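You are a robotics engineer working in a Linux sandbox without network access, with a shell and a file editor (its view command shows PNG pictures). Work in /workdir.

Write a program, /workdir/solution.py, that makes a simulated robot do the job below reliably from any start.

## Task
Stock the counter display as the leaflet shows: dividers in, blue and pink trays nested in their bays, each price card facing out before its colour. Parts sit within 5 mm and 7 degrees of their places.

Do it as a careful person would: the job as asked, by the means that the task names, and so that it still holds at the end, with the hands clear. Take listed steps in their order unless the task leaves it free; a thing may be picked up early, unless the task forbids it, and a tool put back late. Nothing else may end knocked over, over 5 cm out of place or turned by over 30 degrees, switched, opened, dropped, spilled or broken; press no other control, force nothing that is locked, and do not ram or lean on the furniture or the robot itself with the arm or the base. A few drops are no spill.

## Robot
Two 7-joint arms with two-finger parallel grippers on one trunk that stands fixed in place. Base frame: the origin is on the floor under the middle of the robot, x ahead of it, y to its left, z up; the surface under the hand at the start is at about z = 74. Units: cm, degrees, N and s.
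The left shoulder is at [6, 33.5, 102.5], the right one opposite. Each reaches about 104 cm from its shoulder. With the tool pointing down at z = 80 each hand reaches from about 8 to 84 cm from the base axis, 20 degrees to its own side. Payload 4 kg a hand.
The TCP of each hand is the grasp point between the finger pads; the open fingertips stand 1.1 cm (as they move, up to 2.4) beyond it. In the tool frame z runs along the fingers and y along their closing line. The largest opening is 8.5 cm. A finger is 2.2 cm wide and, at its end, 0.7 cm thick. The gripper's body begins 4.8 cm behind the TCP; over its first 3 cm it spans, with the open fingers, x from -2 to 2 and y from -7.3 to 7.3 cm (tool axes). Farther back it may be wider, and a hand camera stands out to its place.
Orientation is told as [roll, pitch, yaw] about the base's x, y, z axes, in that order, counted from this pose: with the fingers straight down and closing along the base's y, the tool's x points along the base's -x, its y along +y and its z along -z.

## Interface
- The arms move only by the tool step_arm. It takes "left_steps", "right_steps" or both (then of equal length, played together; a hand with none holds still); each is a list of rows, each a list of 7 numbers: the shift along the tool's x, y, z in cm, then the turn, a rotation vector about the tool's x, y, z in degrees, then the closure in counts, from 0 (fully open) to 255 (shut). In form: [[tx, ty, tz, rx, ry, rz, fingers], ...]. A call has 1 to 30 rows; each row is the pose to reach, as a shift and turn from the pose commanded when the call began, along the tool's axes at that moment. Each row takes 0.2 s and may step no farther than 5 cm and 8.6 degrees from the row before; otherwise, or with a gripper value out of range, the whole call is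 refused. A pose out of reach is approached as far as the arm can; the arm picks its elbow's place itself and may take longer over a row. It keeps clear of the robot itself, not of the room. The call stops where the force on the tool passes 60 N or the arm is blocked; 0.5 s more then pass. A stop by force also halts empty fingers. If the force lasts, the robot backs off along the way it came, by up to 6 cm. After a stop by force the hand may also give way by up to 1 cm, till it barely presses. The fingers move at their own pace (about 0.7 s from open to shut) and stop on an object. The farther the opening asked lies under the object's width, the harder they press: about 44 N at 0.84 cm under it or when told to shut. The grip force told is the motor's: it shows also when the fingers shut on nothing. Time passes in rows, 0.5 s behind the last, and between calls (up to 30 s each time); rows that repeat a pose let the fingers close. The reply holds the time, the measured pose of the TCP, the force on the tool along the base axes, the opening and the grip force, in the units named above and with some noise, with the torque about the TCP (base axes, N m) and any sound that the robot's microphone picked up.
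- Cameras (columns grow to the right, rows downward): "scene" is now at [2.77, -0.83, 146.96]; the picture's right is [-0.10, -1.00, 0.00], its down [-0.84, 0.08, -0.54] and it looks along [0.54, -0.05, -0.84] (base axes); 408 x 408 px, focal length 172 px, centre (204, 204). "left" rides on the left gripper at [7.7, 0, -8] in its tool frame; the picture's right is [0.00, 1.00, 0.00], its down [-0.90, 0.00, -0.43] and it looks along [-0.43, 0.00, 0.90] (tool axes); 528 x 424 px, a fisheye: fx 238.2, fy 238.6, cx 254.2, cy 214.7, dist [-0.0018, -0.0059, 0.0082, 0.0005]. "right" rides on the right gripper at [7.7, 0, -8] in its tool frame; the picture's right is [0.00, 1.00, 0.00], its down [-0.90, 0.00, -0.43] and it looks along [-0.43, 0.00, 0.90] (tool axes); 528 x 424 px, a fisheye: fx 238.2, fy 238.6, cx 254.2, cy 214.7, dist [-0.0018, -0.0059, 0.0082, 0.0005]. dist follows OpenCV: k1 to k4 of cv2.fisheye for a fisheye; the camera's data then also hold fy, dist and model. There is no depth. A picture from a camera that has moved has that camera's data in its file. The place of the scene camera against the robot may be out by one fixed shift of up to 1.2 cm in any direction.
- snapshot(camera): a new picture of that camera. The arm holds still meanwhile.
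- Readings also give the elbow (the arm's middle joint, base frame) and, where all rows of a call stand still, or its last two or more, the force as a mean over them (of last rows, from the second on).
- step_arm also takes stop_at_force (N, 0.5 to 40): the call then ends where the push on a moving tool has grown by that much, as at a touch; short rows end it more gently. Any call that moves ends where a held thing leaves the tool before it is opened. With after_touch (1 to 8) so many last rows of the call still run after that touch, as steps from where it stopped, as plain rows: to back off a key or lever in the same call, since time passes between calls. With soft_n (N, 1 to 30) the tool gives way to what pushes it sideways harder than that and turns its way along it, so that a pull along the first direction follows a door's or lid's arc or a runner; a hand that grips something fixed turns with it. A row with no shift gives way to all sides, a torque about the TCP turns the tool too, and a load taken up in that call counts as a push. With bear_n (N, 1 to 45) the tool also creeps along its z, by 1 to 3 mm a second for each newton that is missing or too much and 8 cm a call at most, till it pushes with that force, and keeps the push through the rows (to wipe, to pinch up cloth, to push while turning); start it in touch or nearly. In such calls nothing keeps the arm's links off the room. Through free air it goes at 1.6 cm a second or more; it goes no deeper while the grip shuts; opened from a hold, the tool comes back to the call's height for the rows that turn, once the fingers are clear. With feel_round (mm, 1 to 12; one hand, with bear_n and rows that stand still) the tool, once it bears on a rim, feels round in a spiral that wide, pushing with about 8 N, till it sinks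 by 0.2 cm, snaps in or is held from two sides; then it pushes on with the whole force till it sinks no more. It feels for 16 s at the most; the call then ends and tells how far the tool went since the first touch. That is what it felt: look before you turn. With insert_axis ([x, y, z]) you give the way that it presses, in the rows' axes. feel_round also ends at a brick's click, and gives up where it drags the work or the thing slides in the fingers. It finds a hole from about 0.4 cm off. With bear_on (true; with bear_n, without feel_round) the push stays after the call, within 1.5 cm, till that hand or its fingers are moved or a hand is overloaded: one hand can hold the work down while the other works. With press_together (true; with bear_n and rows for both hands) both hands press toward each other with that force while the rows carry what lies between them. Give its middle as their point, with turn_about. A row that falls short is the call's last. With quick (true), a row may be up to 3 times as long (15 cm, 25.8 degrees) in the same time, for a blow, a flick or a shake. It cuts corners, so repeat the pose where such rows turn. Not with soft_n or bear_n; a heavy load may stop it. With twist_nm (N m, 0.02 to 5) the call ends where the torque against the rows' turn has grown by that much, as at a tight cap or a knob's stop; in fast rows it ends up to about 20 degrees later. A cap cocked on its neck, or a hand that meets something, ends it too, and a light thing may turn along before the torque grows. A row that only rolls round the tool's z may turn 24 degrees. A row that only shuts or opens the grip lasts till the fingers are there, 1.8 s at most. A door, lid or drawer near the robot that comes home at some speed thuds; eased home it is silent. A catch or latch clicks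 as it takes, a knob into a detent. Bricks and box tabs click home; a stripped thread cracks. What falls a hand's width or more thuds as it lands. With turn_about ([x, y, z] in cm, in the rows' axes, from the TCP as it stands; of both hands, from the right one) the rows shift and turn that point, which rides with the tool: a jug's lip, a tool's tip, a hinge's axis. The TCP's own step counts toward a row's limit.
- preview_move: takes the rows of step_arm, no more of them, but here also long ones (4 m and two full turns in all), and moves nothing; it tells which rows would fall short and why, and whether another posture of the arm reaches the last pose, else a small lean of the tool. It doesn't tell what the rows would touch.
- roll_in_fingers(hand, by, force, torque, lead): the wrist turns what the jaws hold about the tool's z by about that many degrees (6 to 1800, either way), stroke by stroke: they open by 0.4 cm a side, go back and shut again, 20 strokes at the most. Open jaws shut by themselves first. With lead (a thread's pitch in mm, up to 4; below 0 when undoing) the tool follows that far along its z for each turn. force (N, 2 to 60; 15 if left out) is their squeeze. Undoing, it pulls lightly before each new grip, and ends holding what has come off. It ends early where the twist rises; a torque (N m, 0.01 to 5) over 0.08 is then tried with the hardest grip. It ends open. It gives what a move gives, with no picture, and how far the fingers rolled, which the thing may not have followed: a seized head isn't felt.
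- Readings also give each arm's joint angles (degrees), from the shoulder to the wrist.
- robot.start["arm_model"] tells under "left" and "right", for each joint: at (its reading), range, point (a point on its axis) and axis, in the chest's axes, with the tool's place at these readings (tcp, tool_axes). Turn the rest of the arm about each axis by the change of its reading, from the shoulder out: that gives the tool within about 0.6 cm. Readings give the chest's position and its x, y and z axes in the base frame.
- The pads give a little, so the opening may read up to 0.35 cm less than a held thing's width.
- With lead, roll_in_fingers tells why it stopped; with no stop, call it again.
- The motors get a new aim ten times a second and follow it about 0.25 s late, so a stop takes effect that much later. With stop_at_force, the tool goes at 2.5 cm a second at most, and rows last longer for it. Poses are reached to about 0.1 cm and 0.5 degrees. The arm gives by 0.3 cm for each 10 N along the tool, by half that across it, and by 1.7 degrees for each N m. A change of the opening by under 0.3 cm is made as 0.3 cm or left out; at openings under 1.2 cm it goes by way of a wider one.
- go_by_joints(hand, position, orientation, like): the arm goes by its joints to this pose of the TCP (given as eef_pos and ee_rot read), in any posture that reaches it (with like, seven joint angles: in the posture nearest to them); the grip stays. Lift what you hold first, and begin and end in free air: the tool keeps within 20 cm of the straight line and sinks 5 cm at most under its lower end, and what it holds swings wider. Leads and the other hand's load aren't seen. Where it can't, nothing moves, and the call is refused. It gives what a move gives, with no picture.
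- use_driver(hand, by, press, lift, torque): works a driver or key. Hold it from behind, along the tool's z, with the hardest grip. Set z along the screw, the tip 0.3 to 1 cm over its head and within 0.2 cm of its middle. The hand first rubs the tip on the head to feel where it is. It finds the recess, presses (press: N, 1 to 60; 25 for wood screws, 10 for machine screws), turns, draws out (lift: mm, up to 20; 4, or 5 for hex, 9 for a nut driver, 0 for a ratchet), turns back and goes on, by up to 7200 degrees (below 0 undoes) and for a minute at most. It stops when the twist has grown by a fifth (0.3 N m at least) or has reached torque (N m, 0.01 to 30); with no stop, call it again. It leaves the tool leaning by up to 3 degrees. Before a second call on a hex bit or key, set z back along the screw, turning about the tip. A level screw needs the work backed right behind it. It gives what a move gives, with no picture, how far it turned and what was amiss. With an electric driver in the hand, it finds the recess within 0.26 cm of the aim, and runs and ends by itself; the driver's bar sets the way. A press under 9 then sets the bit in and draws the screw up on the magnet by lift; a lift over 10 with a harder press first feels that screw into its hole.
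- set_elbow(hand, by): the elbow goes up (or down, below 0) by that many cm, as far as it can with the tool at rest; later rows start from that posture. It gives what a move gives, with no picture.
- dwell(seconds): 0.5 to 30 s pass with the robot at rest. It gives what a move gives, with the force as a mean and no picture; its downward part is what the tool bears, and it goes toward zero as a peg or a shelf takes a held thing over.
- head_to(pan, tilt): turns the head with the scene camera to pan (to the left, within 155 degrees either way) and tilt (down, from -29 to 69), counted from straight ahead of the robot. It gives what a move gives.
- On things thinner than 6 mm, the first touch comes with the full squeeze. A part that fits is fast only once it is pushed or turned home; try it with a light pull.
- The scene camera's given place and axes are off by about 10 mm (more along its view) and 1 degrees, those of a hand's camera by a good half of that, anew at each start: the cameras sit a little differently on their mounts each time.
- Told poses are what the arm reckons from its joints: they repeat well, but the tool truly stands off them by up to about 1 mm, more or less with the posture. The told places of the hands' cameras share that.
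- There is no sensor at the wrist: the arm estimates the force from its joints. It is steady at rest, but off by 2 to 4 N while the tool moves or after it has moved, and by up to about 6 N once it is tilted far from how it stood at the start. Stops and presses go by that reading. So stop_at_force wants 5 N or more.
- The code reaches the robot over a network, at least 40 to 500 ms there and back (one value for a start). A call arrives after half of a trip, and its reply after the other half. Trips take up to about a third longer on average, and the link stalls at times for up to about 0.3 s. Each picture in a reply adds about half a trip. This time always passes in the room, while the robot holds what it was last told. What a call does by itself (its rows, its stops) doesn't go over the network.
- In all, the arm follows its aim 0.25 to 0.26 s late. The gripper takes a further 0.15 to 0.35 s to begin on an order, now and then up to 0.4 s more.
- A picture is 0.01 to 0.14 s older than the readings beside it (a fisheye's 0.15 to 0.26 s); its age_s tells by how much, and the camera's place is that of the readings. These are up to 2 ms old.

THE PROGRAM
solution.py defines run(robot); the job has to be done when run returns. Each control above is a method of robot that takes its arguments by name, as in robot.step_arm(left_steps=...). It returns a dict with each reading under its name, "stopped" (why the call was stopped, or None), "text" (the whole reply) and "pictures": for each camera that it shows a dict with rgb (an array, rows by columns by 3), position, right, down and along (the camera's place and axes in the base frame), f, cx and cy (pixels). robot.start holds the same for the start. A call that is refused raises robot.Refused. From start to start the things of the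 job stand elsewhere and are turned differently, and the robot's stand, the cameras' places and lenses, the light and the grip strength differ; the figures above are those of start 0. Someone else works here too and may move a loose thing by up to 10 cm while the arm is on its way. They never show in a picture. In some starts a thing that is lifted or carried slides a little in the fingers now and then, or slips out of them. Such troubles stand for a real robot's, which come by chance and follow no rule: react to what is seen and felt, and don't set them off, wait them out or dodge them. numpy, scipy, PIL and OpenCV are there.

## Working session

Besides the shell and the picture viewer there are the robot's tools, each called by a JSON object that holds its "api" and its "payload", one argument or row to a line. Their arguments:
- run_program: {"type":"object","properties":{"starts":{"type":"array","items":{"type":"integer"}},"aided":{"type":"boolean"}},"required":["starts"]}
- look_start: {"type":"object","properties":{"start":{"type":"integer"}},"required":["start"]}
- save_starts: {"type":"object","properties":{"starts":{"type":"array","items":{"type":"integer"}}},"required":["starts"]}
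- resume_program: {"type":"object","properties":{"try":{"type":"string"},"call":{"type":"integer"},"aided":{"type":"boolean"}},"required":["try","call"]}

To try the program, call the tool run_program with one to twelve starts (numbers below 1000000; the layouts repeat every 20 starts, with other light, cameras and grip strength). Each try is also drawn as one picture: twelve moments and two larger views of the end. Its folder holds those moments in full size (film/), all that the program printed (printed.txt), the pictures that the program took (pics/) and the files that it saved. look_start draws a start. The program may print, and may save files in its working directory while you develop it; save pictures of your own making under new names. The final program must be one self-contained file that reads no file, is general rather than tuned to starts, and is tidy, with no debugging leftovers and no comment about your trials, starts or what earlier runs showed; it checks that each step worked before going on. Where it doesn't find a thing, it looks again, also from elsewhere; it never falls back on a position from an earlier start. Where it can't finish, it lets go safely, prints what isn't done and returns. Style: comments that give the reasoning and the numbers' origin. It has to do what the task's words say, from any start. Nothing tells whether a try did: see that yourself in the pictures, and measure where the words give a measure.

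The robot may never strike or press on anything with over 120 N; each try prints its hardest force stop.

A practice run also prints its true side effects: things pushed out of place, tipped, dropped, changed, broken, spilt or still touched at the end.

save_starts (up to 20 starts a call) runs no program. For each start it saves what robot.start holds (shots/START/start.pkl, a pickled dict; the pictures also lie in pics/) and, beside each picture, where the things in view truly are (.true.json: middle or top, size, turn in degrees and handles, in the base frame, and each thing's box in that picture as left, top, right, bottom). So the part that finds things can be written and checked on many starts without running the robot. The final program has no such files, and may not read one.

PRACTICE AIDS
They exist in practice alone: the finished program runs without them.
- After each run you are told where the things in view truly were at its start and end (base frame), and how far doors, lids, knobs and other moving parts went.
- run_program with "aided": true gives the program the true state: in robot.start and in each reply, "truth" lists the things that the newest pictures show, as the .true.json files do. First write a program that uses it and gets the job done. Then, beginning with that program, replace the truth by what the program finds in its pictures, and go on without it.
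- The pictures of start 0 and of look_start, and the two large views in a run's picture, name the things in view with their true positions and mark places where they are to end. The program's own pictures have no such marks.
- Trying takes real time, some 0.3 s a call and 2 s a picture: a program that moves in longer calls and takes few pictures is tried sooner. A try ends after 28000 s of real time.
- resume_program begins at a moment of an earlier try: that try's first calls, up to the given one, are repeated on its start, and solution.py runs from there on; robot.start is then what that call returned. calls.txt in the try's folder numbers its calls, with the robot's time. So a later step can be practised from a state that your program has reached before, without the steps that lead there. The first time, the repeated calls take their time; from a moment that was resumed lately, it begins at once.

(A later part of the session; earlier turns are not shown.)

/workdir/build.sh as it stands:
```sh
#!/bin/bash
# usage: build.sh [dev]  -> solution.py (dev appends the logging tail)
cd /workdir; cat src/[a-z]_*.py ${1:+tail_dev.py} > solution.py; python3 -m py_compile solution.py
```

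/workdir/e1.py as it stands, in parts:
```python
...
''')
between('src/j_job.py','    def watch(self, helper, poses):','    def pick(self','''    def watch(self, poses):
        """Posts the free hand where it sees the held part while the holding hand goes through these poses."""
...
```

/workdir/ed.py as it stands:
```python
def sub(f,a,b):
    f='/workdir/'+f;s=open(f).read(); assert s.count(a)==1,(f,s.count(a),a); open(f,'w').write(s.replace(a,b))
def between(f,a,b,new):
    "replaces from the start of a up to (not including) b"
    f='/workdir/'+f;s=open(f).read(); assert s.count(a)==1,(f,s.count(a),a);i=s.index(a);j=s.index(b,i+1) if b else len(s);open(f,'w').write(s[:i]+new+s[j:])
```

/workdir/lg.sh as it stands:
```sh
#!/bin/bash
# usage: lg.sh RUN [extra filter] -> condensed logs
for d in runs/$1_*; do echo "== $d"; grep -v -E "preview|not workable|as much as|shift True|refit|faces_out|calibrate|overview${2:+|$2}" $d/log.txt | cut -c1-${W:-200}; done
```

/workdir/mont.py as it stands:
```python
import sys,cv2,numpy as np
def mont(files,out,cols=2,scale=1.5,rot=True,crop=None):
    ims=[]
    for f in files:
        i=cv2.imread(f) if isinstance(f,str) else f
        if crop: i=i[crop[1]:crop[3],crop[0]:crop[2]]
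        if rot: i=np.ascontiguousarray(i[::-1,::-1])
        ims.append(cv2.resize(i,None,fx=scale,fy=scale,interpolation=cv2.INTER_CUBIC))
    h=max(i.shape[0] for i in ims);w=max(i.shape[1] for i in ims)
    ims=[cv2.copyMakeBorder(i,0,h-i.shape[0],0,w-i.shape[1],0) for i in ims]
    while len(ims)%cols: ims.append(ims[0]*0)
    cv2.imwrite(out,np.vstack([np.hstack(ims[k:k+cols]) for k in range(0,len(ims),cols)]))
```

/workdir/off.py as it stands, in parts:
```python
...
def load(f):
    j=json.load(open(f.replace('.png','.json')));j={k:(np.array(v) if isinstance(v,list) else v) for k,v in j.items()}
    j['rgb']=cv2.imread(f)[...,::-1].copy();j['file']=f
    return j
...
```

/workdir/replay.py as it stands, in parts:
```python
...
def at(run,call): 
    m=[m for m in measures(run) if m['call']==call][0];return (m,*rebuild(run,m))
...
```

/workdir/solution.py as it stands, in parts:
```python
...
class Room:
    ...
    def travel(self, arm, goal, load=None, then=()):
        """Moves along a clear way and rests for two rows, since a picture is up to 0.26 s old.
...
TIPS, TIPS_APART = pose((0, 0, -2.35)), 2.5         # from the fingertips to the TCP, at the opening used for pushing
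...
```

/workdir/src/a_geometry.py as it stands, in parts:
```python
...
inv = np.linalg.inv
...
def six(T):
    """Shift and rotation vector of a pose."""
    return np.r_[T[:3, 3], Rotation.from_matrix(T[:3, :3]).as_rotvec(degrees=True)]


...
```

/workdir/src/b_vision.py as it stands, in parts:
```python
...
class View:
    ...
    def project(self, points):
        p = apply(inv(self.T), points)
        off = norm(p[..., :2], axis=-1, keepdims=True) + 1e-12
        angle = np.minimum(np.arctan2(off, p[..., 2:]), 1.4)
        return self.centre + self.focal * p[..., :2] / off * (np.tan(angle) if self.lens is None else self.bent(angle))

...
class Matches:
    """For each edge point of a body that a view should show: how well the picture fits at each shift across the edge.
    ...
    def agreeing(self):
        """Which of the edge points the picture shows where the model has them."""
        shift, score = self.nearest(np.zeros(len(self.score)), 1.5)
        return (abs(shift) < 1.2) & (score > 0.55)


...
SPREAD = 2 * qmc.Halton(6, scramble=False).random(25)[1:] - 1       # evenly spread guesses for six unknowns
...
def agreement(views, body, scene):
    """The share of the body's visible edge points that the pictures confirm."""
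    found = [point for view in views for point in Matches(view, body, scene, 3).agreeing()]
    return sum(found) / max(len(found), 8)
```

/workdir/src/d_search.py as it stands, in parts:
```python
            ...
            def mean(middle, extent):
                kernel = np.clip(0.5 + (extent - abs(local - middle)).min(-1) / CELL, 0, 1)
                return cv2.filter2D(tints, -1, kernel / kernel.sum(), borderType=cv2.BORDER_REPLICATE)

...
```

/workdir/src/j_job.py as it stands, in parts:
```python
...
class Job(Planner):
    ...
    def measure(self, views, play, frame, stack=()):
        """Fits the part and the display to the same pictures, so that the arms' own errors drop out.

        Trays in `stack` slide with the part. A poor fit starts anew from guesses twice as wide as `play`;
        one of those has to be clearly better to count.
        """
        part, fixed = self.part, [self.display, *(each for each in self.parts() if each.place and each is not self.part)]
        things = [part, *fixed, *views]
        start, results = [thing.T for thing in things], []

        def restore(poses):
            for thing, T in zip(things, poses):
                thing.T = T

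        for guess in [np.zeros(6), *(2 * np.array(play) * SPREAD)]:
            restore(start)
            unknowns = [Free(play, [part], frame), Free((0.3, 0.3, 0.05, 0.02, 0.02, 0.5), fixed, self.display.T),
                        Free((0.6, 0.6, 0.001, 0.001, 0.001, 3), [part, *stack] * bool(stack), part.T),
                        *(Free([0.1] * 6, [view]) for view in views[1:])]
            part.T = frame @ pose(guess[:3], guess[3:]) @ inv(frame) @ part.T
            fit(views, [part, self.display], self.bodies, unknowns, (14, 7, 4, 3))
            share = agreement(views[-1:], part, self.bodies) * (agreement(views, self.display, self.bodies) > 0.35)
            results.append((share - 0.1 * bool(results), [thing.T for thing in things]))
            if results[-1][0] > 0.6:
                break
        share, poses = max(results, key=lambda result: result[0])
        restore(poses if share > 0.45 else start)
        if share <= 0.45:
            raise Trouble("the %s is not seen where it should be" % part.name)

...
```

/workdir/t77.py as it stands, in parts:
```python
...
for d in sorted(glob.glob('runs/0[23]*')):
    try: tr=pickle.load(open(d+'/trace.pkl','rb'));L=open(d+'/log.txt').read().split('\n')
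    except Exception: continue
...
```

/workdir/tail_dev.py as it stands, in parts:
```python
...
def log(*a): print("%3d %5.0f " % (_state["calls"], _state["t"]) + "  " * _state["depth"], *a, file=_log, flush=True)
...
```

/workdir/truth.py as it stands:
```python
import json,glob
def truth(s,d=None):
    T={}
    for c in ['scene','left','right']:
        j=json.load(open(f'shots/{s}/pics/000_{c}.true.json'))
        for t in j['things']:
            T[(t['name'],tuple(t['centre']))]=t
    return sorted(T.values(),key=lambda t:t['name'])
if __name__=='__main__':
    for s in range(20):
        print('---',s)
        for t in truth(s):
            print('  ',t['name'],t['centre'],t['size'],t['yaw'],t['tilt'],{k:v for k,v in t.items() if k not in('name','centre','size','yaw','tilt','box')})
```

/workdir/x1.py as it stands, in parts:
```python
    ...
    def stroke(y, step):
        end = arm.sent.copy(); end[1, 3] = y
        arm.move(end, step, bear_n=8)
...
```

```bash
cd /workdir; grep -n "^def " dev.py off.py mont.py 2>/dev/null; cat > t78.py <<'EOF'
from replay import *
G=Job.measure.__globals__;_a=G['agreement']
run='036_start446'
m,job,V,st=at(run,126)
T0=job.part.T.copy()
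def ag(views,body,scene):
    r=_a(views,body,scene)
    if body.name!='display': print('%.2f/%d'%(r,len(Matches(views[0],body,scene,3).points)),six(inv(T0)@body.T).round(2))
    return r
print(_a(V[-1:],job.part,job.bodies))
G['agreement']=ag
job.arm=job.arms[0];job.measure(V,m['play'],m['frame'])
T1=job.part.T.copy();ims=[]
for T in (T0,T1):
    job.part.T=T;v=V[-1];M=Matches(v,job.part,job.bodies,3);P=v.project(M.points);ok=M.agreeing()
    c=P.mean(0).astype(int);im=cv2.resize(v.rgb.astype(np.uint8)[:,:,::-1],None,fx=4,fy=4,interpolation=cv2.INTER_CUBIC)
    for p,o in zip(P,ok): cv2.circle(im,tuple(((p+.5)*4).astype(int)),2,(0,255,0) if o else (0,0,255),-1)
    ims.append(im[max(0,c[1]*4-220):c[1]*4+220,max(0,c[0]*4-480):c[0]*4+480])
cv2.imwrite('v/a.png',np.vstack([i[:440,:960] for i in ims]))
EOF
python3 t78.py
```

```text
dev.py:8:def draw(view,bodies,scene=(),k=2,crop=None,allpts=False):
dev.py:19:def rviews(run,pat='*_[lr]*.png',skip0=True,arms=None):
dev.py:26:def show(C): print('   ',' | '.join('%.2f (%.1f %.1f %.0f)'%(s,T[0,3],T[1,3],heading(T)) for s,T in C))
dev.py:27:def cviews(run):
dev.py:31:def pic_of_call(run):
dev.py:36:def view_at(run,call,opening=8.5):
dev.py:39:def disp(run): return Body(DISPLAY,pickle.load(open(f'runs/{run}/cal.pkl','rb'))[0],'display')
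off.py:6:def load(f):
off.py:10:def pose(p,c=None):
off.py:16:def proj(p,X,c=None):
off.py:22:def camray(p,uv):
off.py:27:def ray(p,uv,c=None):
off.py:29:def rect(p,c,o,u,v,w,h,s):
off.py:34:def grid(im,s,a0,b0,da=1,db=1,step=1):
mont.py:2:def mont(files,out,cols=2,scale=1.5,rot=True,crop=None):
0.48214285714285715
0.28/139 [ 0.   -0.02 -0.49 -0.    1.18  0.02]
0.50/130 [ 0.63  0.    0.62  0.08 -3.56  0.07]
0.52/130 [ 0.64  0.01  0.63  0.05 -3.5   0.07]
0.46/164 [-0.16 -0.03 -0.19  0.02 -2.74  0.05]
0.28/160 [ 0.81 -0.03 -0.66 -0.01  2.07  0.05]
0.43/161 [-0.18  0.01  0.65 -0.04 -3.4   0.03]
0.57/123 [ 0.4  -0.03  1.05 -0.07  0.56  0.01]
0.73/142 [-1.45  0.01  0.17  0.1   0.29 -0.  ]
```

View /workdir/v/a.png

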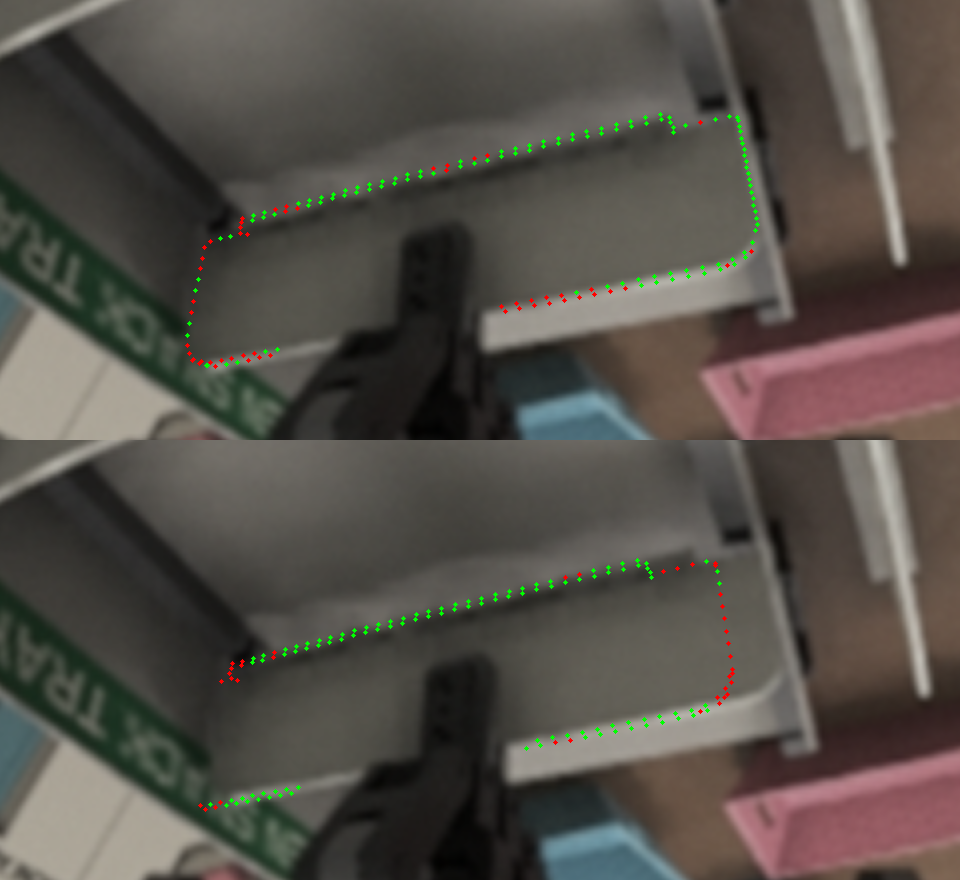

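```bash
cd /workdir; python3 - <<'EOF'
from ed import *
sub('src/j_job.py','''        for guess in [np.zeros(6), *(2 * np.array(play) * SPREAD)]:
''','''        for tries, guess in enumerate([*np.zeros((2, 6)), *(2 * np.array(play) * SPREAD)]):
''')
sub('src/j_job.py','''self.bodies, unknowns, (14, 7, 4, 3))''','''self.bodies, unknowns, (4, 4, 3) if tries == 1 else (14, 7, 4, 3))''')
sub('src/j_job.py','''share - 0.1 * bool(results)''','''share - 0.1 * (tries > 1)''')
sub('src/j_job.py','''        Trays in `stack` slide with the part. A poor fit starts anew from guesses twice as wide as `play`;
        one of those has to be clearly better to count.
''','''        Trays in `stack` slide with the part. A poor fit is made anew with a narrow search, since a wide one can stray
        where grey lies before grey, and then from guesses twice as wide as `play`, which have to be clearly better to count.
''')
EOF
./build.sh dev; cat dev.py | head -7; cat > t79.py <<'EOF'
"replays the measures that needed more than one fit"
from replay import *
import glob,re,sys
G=Job.measure.__globals__;_f=G['fit'];N=[0]
def ff(*a): N[0]+=1;return _f(*a)
G['fit']=ff
for d in sorted(glob.glob('runs/029*')+glob.glob('runs/03[0246]*'))[int(sys.argv[1])::2]:
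    run=d[5:];L=[l for l in open(d+'/log.txt') if re.search(r'(held|seated):',l)]
    for i,l in enumerate(L):
        if re.search(r'fits ([2-9]|\d\d)',l):
            c=int(l.split()[0]);m,job,V,st=at(run,c);job.arm=job.arms[0];T0=job.part.T;N[0]=0;fr=m['frame']
            try: job.measure(V,m['play'],fr,st);r='ok'
            except Trouble: r='FAIL'
            cl=lambda s:re.sub(' +',' ',s[s.index('['):s.index(']')+1]+s[s.index(' share'):].split('est')[0].rstrip())
            print(run[9:],c,job.part.name,l.split()[2],'old',cl(l),'| new',re.sub(' +',' ',str(six(inv(fr)@job.part.T@inv(T0)@fr).round(2))),'%.2f'%agreement(V[-1:],job.part,job.bodies),N[0],r,flush=True)
EOF
(python3 t79.py 0 > a.txt & python3 t79.py 1 > b.txt; wait); cat a.txt b.txt
```

```text
import glob,json,pickle,time
for f in sorted(glob.glob('src/[a-y]_*.py')): exec(compile(open(f).read(),f,'exec'))
import off
from mont import mont
np.set_printoptions(precision=3,suppress=True,linewidth=170)
class FakeArm:
    def __init__(s,name): s.name=name;s.mount=np.eye(4)
408 97 divider held: old [-0.04 -0.02 0.21 -0.02 -0.79 -0.05] share 0.80/0.85 fits 4 | new [-0.07 -0.02 -0. -0. -0.02 -0.01] 0.88 2 ok
428 97 divider held: old [-0.04 -0. -0.03 -0.05 0.11 -0.07] share 0.74/0.83 fits 3 | new [-0.04 -0.01 -0.03 -0. 0.07 -0. ] 0.71 1 ok
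428 394 blue card held: old [-0.09 0.06 0.03 -0.07 0.27 0.03] share 0.81/0.85 fits 9 | new [-0.09 0.06 0.03 -0.07 0.27 0.03] 0.81 10 ok
432 578 pink card held: old [-0.1 0.04 0.03 -0.01 0.29 0.01] share 0.31/0.74 fits 25 | new [-0.1 0.04 0.03 -0.01 0.29 0.01] 0.31 26 ok
440 459 blue card held: old [-0.05 0.05 -0.02 -0.05 -0.38 -0.06] share 1.00/0.80 fits 3 | new [-0.05 0.05 -0.02 -0.05 -0.38 -0.06] 1.00 4 ok
446 126 divider held: old [ 1.43 -0. -0.18 -0.1 0.3 0. ] share 0.73/0.69 fits 8 | new [-0.06 -0. -0.17 0. 0.3 0. ] 0.83 2 ok
446 129 divider held: old [-1.41 0.02 0.24 0.02 -0.39 -0.02] share 0.88/0.75 fits 5 | new [ 0.02 0.02 0.11 0. -0.63 0.02] 0.65 2 ok
446 527 blue card held: old [-0.02 -0.02 -0.05 0.07 0.05 -0.01] share 0.84/0.60 fits 7 | new [-0.02 -0.02 -0.05 0.07 0.05 -0.01] 0.84 8 ok
448 122 divider held: old [-0.06 0.05 -0.16 0.04 0.63 -0. ] share 0.91/0.82 fits 6 | new [-0. 0.04 -0.03 -0.01 0.04 0.03] 0.96 2 ok
452 422 pink card held: old [-0.09 0.05 0.03 -0.07 0.27 0.03] share 0.93/0.55 fits 9 | new [-0.09 0.05 0.03 -0.07 0.27 0.03] 0.93 10 ok
415 431 blue card held: old [ 0.04 -0.03 0.02 -0.01 -0.29 -0.05] share 0.70/0.71 fits 4 | new [ 0.04 -0.03 0.02 -0.01 -0.29 -0.05] 0.70 5 ok
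415 470 pink card held: old [ 0.03 -0.03 0.01 -0.01 -0.28 -0.05] share 0.78/0.61 fits 4 | new [ 0.03 -0.03 0.01 -0.01 -0.28 -0.05] 0.78 5 ok
425 99 divider held: old [ 0.07 0.01 0.11 -0.03 -1.67 0.04] share 0.40/0.83 fits 25 | new [-0.07 -0. -0.21 -0. 0.49 -0. ] 0.63 2 ok
425 125 divider held: old [ 0.06 -0.04 -0.19 -0.07 -0.08 -0.09] share 0.89/0.77 fits 2 | new [ 0.04 -0.04 -0.12 0.01 0.08 -0.02] 0.96 2 ok
425 425 blue card held: old [-0.01 -0.02 -0.07 -0.07 -0.49 -0.09] share 0.82/0.74 fits 2 | new [-0.01 -0.02 -0.07 -0.07 -0.49 -0.09] 0.82 3 ok
435 721 pink card held: old [ 0. 0.04 0.07 -0.09 -0.24 -0.08] share 0.30/0.83 fits 25 | new [ 0. 0.04 0.07 -0.09 -0.24 -0.08] 0.30 26 ok
439 126 divider held: old [ 0.14 0.02 0.09 0.04 0.08 -0.02] share 0.72/0.81 fits 6 | new [-0.05 0.01 0.16 0. 0.86 0.01] 0.70 2 ok
439 135 divider held: old [ 0.04 0.01 0.08 -0. 0.2 0.01] share 0.66/0.84 fits 25 | new [ 0.01 0.01 0.02 -0. -0.13 0.01] 0.96 2 ok
445 122 divider held: old [ 0.04 0.02 -0.25 -0.07 -0.17 -0.06] share 0.87/0.82 fits 2 | new [ 0.03 0.03 -0.17 0. 0.05 0.03] 0.88 2 ok
455 587 blue card held: old [ 0.05 -0.04 0.02 -0.01 -0.27 -0.06] share 0.88/0.71 fits 4 | new [ 0.05 -0.04 0.02 -0.01 -0.27 -0.06] 0.88 5 ok
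```

```bash
cd /workdir; python3 - <<'EOF'
from ed import *
sub('src/j_job.py','''share - 0.1 * (tries > 1)''','''share - 0.1 * bool(tries)''')
sub('src/j_job.py','''        where grey lies before grey, and then from guesses twice as wide as `play`, which have to be clearly better to count.
''','''        where grey lies before grey, and then from guesses twice as wide as `play`; these have to be clearly better to count.
''')
EOF
./build.sh dev; sed -i 's/if re.search(r.fits (\[2-9\]|\\d\\d).,l):/if re.search(r"fits ([2-9]|\\d\\d)",l) and "divider" in [b[0] for mm in measures(run) if mm["call"]==int(l.split()[0]) for b in mm["bodies"] if b[1]==mm["part"]]:/' t79.py; (python3 t79.py 0 > a.txt & python3 t79.py 1 > b.txt; wait); cat a.txt b.txt
python3 - <<'EOF'
import pickle
print(list(pickle.load(open('/workdir/runs/036_start455/states.pkl','rb'))))
EOF
```

```text
408 97 divider held: old [-0.04 -0.02 0.21 -0.02 -0.79 -0.05] share 0.80/0.85 fits 4 | new [-0.07 -0.02 -0. -0. -0.02 -0.01] 0.88 2 ok
428 97 divider held: old [-0.04 -0. -0.03 -0.05 0.11 -0.07] share 0.74/0.83 fits 3 | new [-0.04 -0.01 -0.03 -0. 0.07 -0. ] 0.71 1 ok
446 126 divider held: old [ 1.43 -0. -0.18 -0.1 0.3 0. ] share 0.73/0.69 fits 8 | new [-0.09 -0. -0.19 0. 0.45 0. ] 0.83 1 ok
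446 129 divider held: old [-1.41 0.02 0.24 0.02 -0.39 -0.02] share 0.88/0.75 fits 5 | new [-1.41 0.02 0.24 0.02 -0.39 -0.02] 0.88 6 ok
448 122 divider held: old [-0.06 0.05 -0.16 0.04 0.63 -0. ] share 0.91/0.82 fits 6 | new [-0. 0.04 -0.03 -0.01 0.04 0.03] 0.96 2 ok
425 99 divider held: old [ 0.07 0.01 0.11 -0.03 -1.67 0.04] share 0.40/0.83 fits 25 | new [ 0.08 0.01 0.11 -0.03 -1.72 0.04] 0.36 26 ok
425 125 divider held: old [ 0.06 -0.04 -0.19 -0.07 -0.08 -0.09] share 0.89/0.77 fits 2 | new [ 0.04 -0.04 -0.12 0.01 0.08 -0.02] 0.96 2 ok
439 126 divider held: old [ 0.14 0.02 0.09 0.04 0.08 -0.02] share 0.72/0.81 fits 6 | new [-0.05 0. 0.15 -0.01 0.89 0.06] 0.70 12 ok
439 135 divider held: old [ 0.04 0.01 0.08 -0. 0.2 0.01] share 0.66/0.84 fits 25 | new [ 0.01 0.01 0.02 -0. -0.13 0.01] 0.96 2 ok
445 122 divider held: old [ 0.04 0.02 -0.25 -0.07 -0.17 -0.06] share 0.87/0.82 fits 2 | new [ 0.03 0.03 -0.17 0. 0.05 0.03] 0.88 2 ok
[76, 102, 131, 160, 189, 219, 248, 277, 306, 337, 346, 374, 401, 416, 443, 467, 497, 518, 539, 561, 601, 612, 630]
```

```bash
cd /workdir; python3 mkexp.py 036_start455 467 '[]' 1; cat >> solution.py <<'EOF'
_push = Job.push
def _p(s, stroke):
    if not _state.get('missed'):
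        _state['missed'] = 1
        arm = stroke.arm; s.arm, s.part, arm.asked = arm, stroke.part, TIPS_APART
        s.travel(arm, stroke.course[0]); s.travel(arm, stroke.course[3]); stroke.part.T = stroke.goal; log("INJECTED miss")
    else: _push(s, stroke)
Job.push = _p
EOF
```

```text
(no output)
```

{"api": "resume_program", "payload": {
  "try": "036_start455",
  "call": 467
}}

```text
start 455: the program ran to its end; ended at 1557 s after 238 calls; force stops 0; side effects: none; picture: runs/039_start455/film.png
truly, at the start (base frame, cm): shelf divider middle [28.9, -17.0, 76.5], turned 82.0 degrees; shelf divider middle [33.8, -7.0, 76.5], turned -90.0 degrees; shelf divider middle [38.3, -11.4, 76.5], turned 94.0 degrees; snack tray middle [64.6, 17.1, 75.9], turned -105.0 degrees; snack tray middle [41.1, -49.2, 75.9], turned 1.0 degrees; snack tray middle [41.2, 35.2, 75.9], turned 75.0 degrees; snack tray middle [72.3, -36.8, 75.9], turned -17.0 degrees; snack tray middle [39.4, 17.8, 75.9], turned -64.0 degrees; snack tray middle [41.6, -30.1, 75.9], turned -87.0 degrees; snack tray middle [68.5, 36.4, 75.9], turned -143.0 degrees; price card middle [59.9, -41.4, 77.1], turned -84.0 degrees; price card middle [54.9, -41.9, 77.1], turned -84.0 degrees; ticket block middle [57.4, -41.7, 75.0], turned -84.0 degrees; counter display middle [52.7, -7.0, 79.0], turned -90.0 degrees
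truly, at the end (base frame, cm): shelf divider middle [53.1, 5.8, 78.7], turned -180.0 degrees; shelf divider middle [53.0, -19.8, 78.7], turned 0.0 degrees; shelf divider middle [53.1, -7.0, 78.7], turned -180.0 degrees; snack tray middle [53.1, -0.6, 78.7], turned -90.0 degrees; snack tray middle [53.1, -0.6, 79.2], turned 90.0 degrees; snack tray middle [53.1, -0.6, 78.1], turned -90.0 degrees; snack tray middle [53.1, -0.6, 79.8], turned 90.0 degrees; snack tray middle [53.1, -13.4, 78.1], turned 90.0 degrees; snack tray middle [53.1, -13.4, 78.7], turned -90.0 degrees; snack tray middle [53.1, -13.4, 79.2], turned -90.0 degrees; price card middle [42.9, -0.5, 76.9], turned -90.0 degrees; price card middle [54.9, -41.9, 77.1], turned -84.0 degrees; ticket block middle [57.4, -41.7, 75.0], turned -84.0 degrees
filled 11
```

```bash
cd /workdir; W=170 ./lg.sh 039
```

```text
== runs/039_start455
470  1000    ledge [ 0.5  -5.    0.08]
471  1000  choose stroke (blue card[ 35.52  -2.03  74.03   0.38 -90.23   0.53], left, [34.02 -2.04 76.45], [34.02 30.43 76.45]) yaw 91 -> 90
475  1014  INJECTED miss
475  1014  review [33.22 30.43 74.02]
499  1064    NOT located blue card [33.22 30.43 74.02] up [ 1. -0. -0.] 
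573  1218  review [33.22 14.19 74.02]
598  1274      head_lead 0.00
598  1274    located blue card [33.28 -2.02 74.  ] up [ 1. -0. -0.] 
601  1281  choose stroke (blue card[ 35.58  -2.    74.01   0.33 -90.26   0.44], left, [34.08 -2.02 76.43], [34.02 30.43 76.43]) yaw -90 -> -90
608  1307  pushed [33.89 30.44 87.35] [  2.  13.  -3. 131.   1.  36. -96.]
608  1307  review [33.09 30.44 74.  ]
621  1329  choose stroke (blue card[ 35.6   29.92  74.1   -0.35 -90.54  -0.4 ], left, [34.1  29.93 76.51], [29.54 58.43 76.51]) yaw 90 -> 90
628  1353  pushed [29.51 58.43 87.31] [-62.  21. -19. 119.  10.  41. 127.]
628  1353  review [28.71 58.43 74.08]
642  1385  choose stroke (blue card[ 31.13  57.91  74.11  -0.41 -90.32  -0.59], left, [29.63 57.93 76.53], [25.54 58.43 76.53]) yaw 179 -> 180
649  1408  pushed [25.53 58.45 87.2 ] [-43.  17.  12. 124.  -6.  39.  59.]
649  1408  review [24.73 58.45 74.1 ]
663  1435  choose (blue card[ 27.02  58.44  74.08   0.16 -90.67  -0.35], left, 45, place[-10.06   6.4    0.6 ], 7.51)
681  1488    held: [ 0.35 -0.02  0.11  0.01 -0.09 -0.  ] D [ 0.07  0.02  0.01 -0.06] share 1.00/0.76 fits 1  
681  1488    head_lead 0.16
687  1505    held: [-0.  0. -0.  0. -0. -0.] D [-0.01 -0.08  0.08 -0.01] share 0.97/0.70 fits 1  
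687  1505    short 0.30000000000000004
701  1544      seated: [-0.03  0.1   0.07  0.06 -0.35  0.07] D [-0.05  0.02 -0.01  0.06] share 0.91/0.82 fits 1  est [-10.04   6.49   0.68]
701  1544    filled [0.12 0.36]
701  1544  free_hand
705  1557  cpu 30.866469760999998
```

```bash
cd /workdir; ./build.sh dev; cp -r src old/src_040; awk 'length>130' src/*.py
```

```text
(no output)
```

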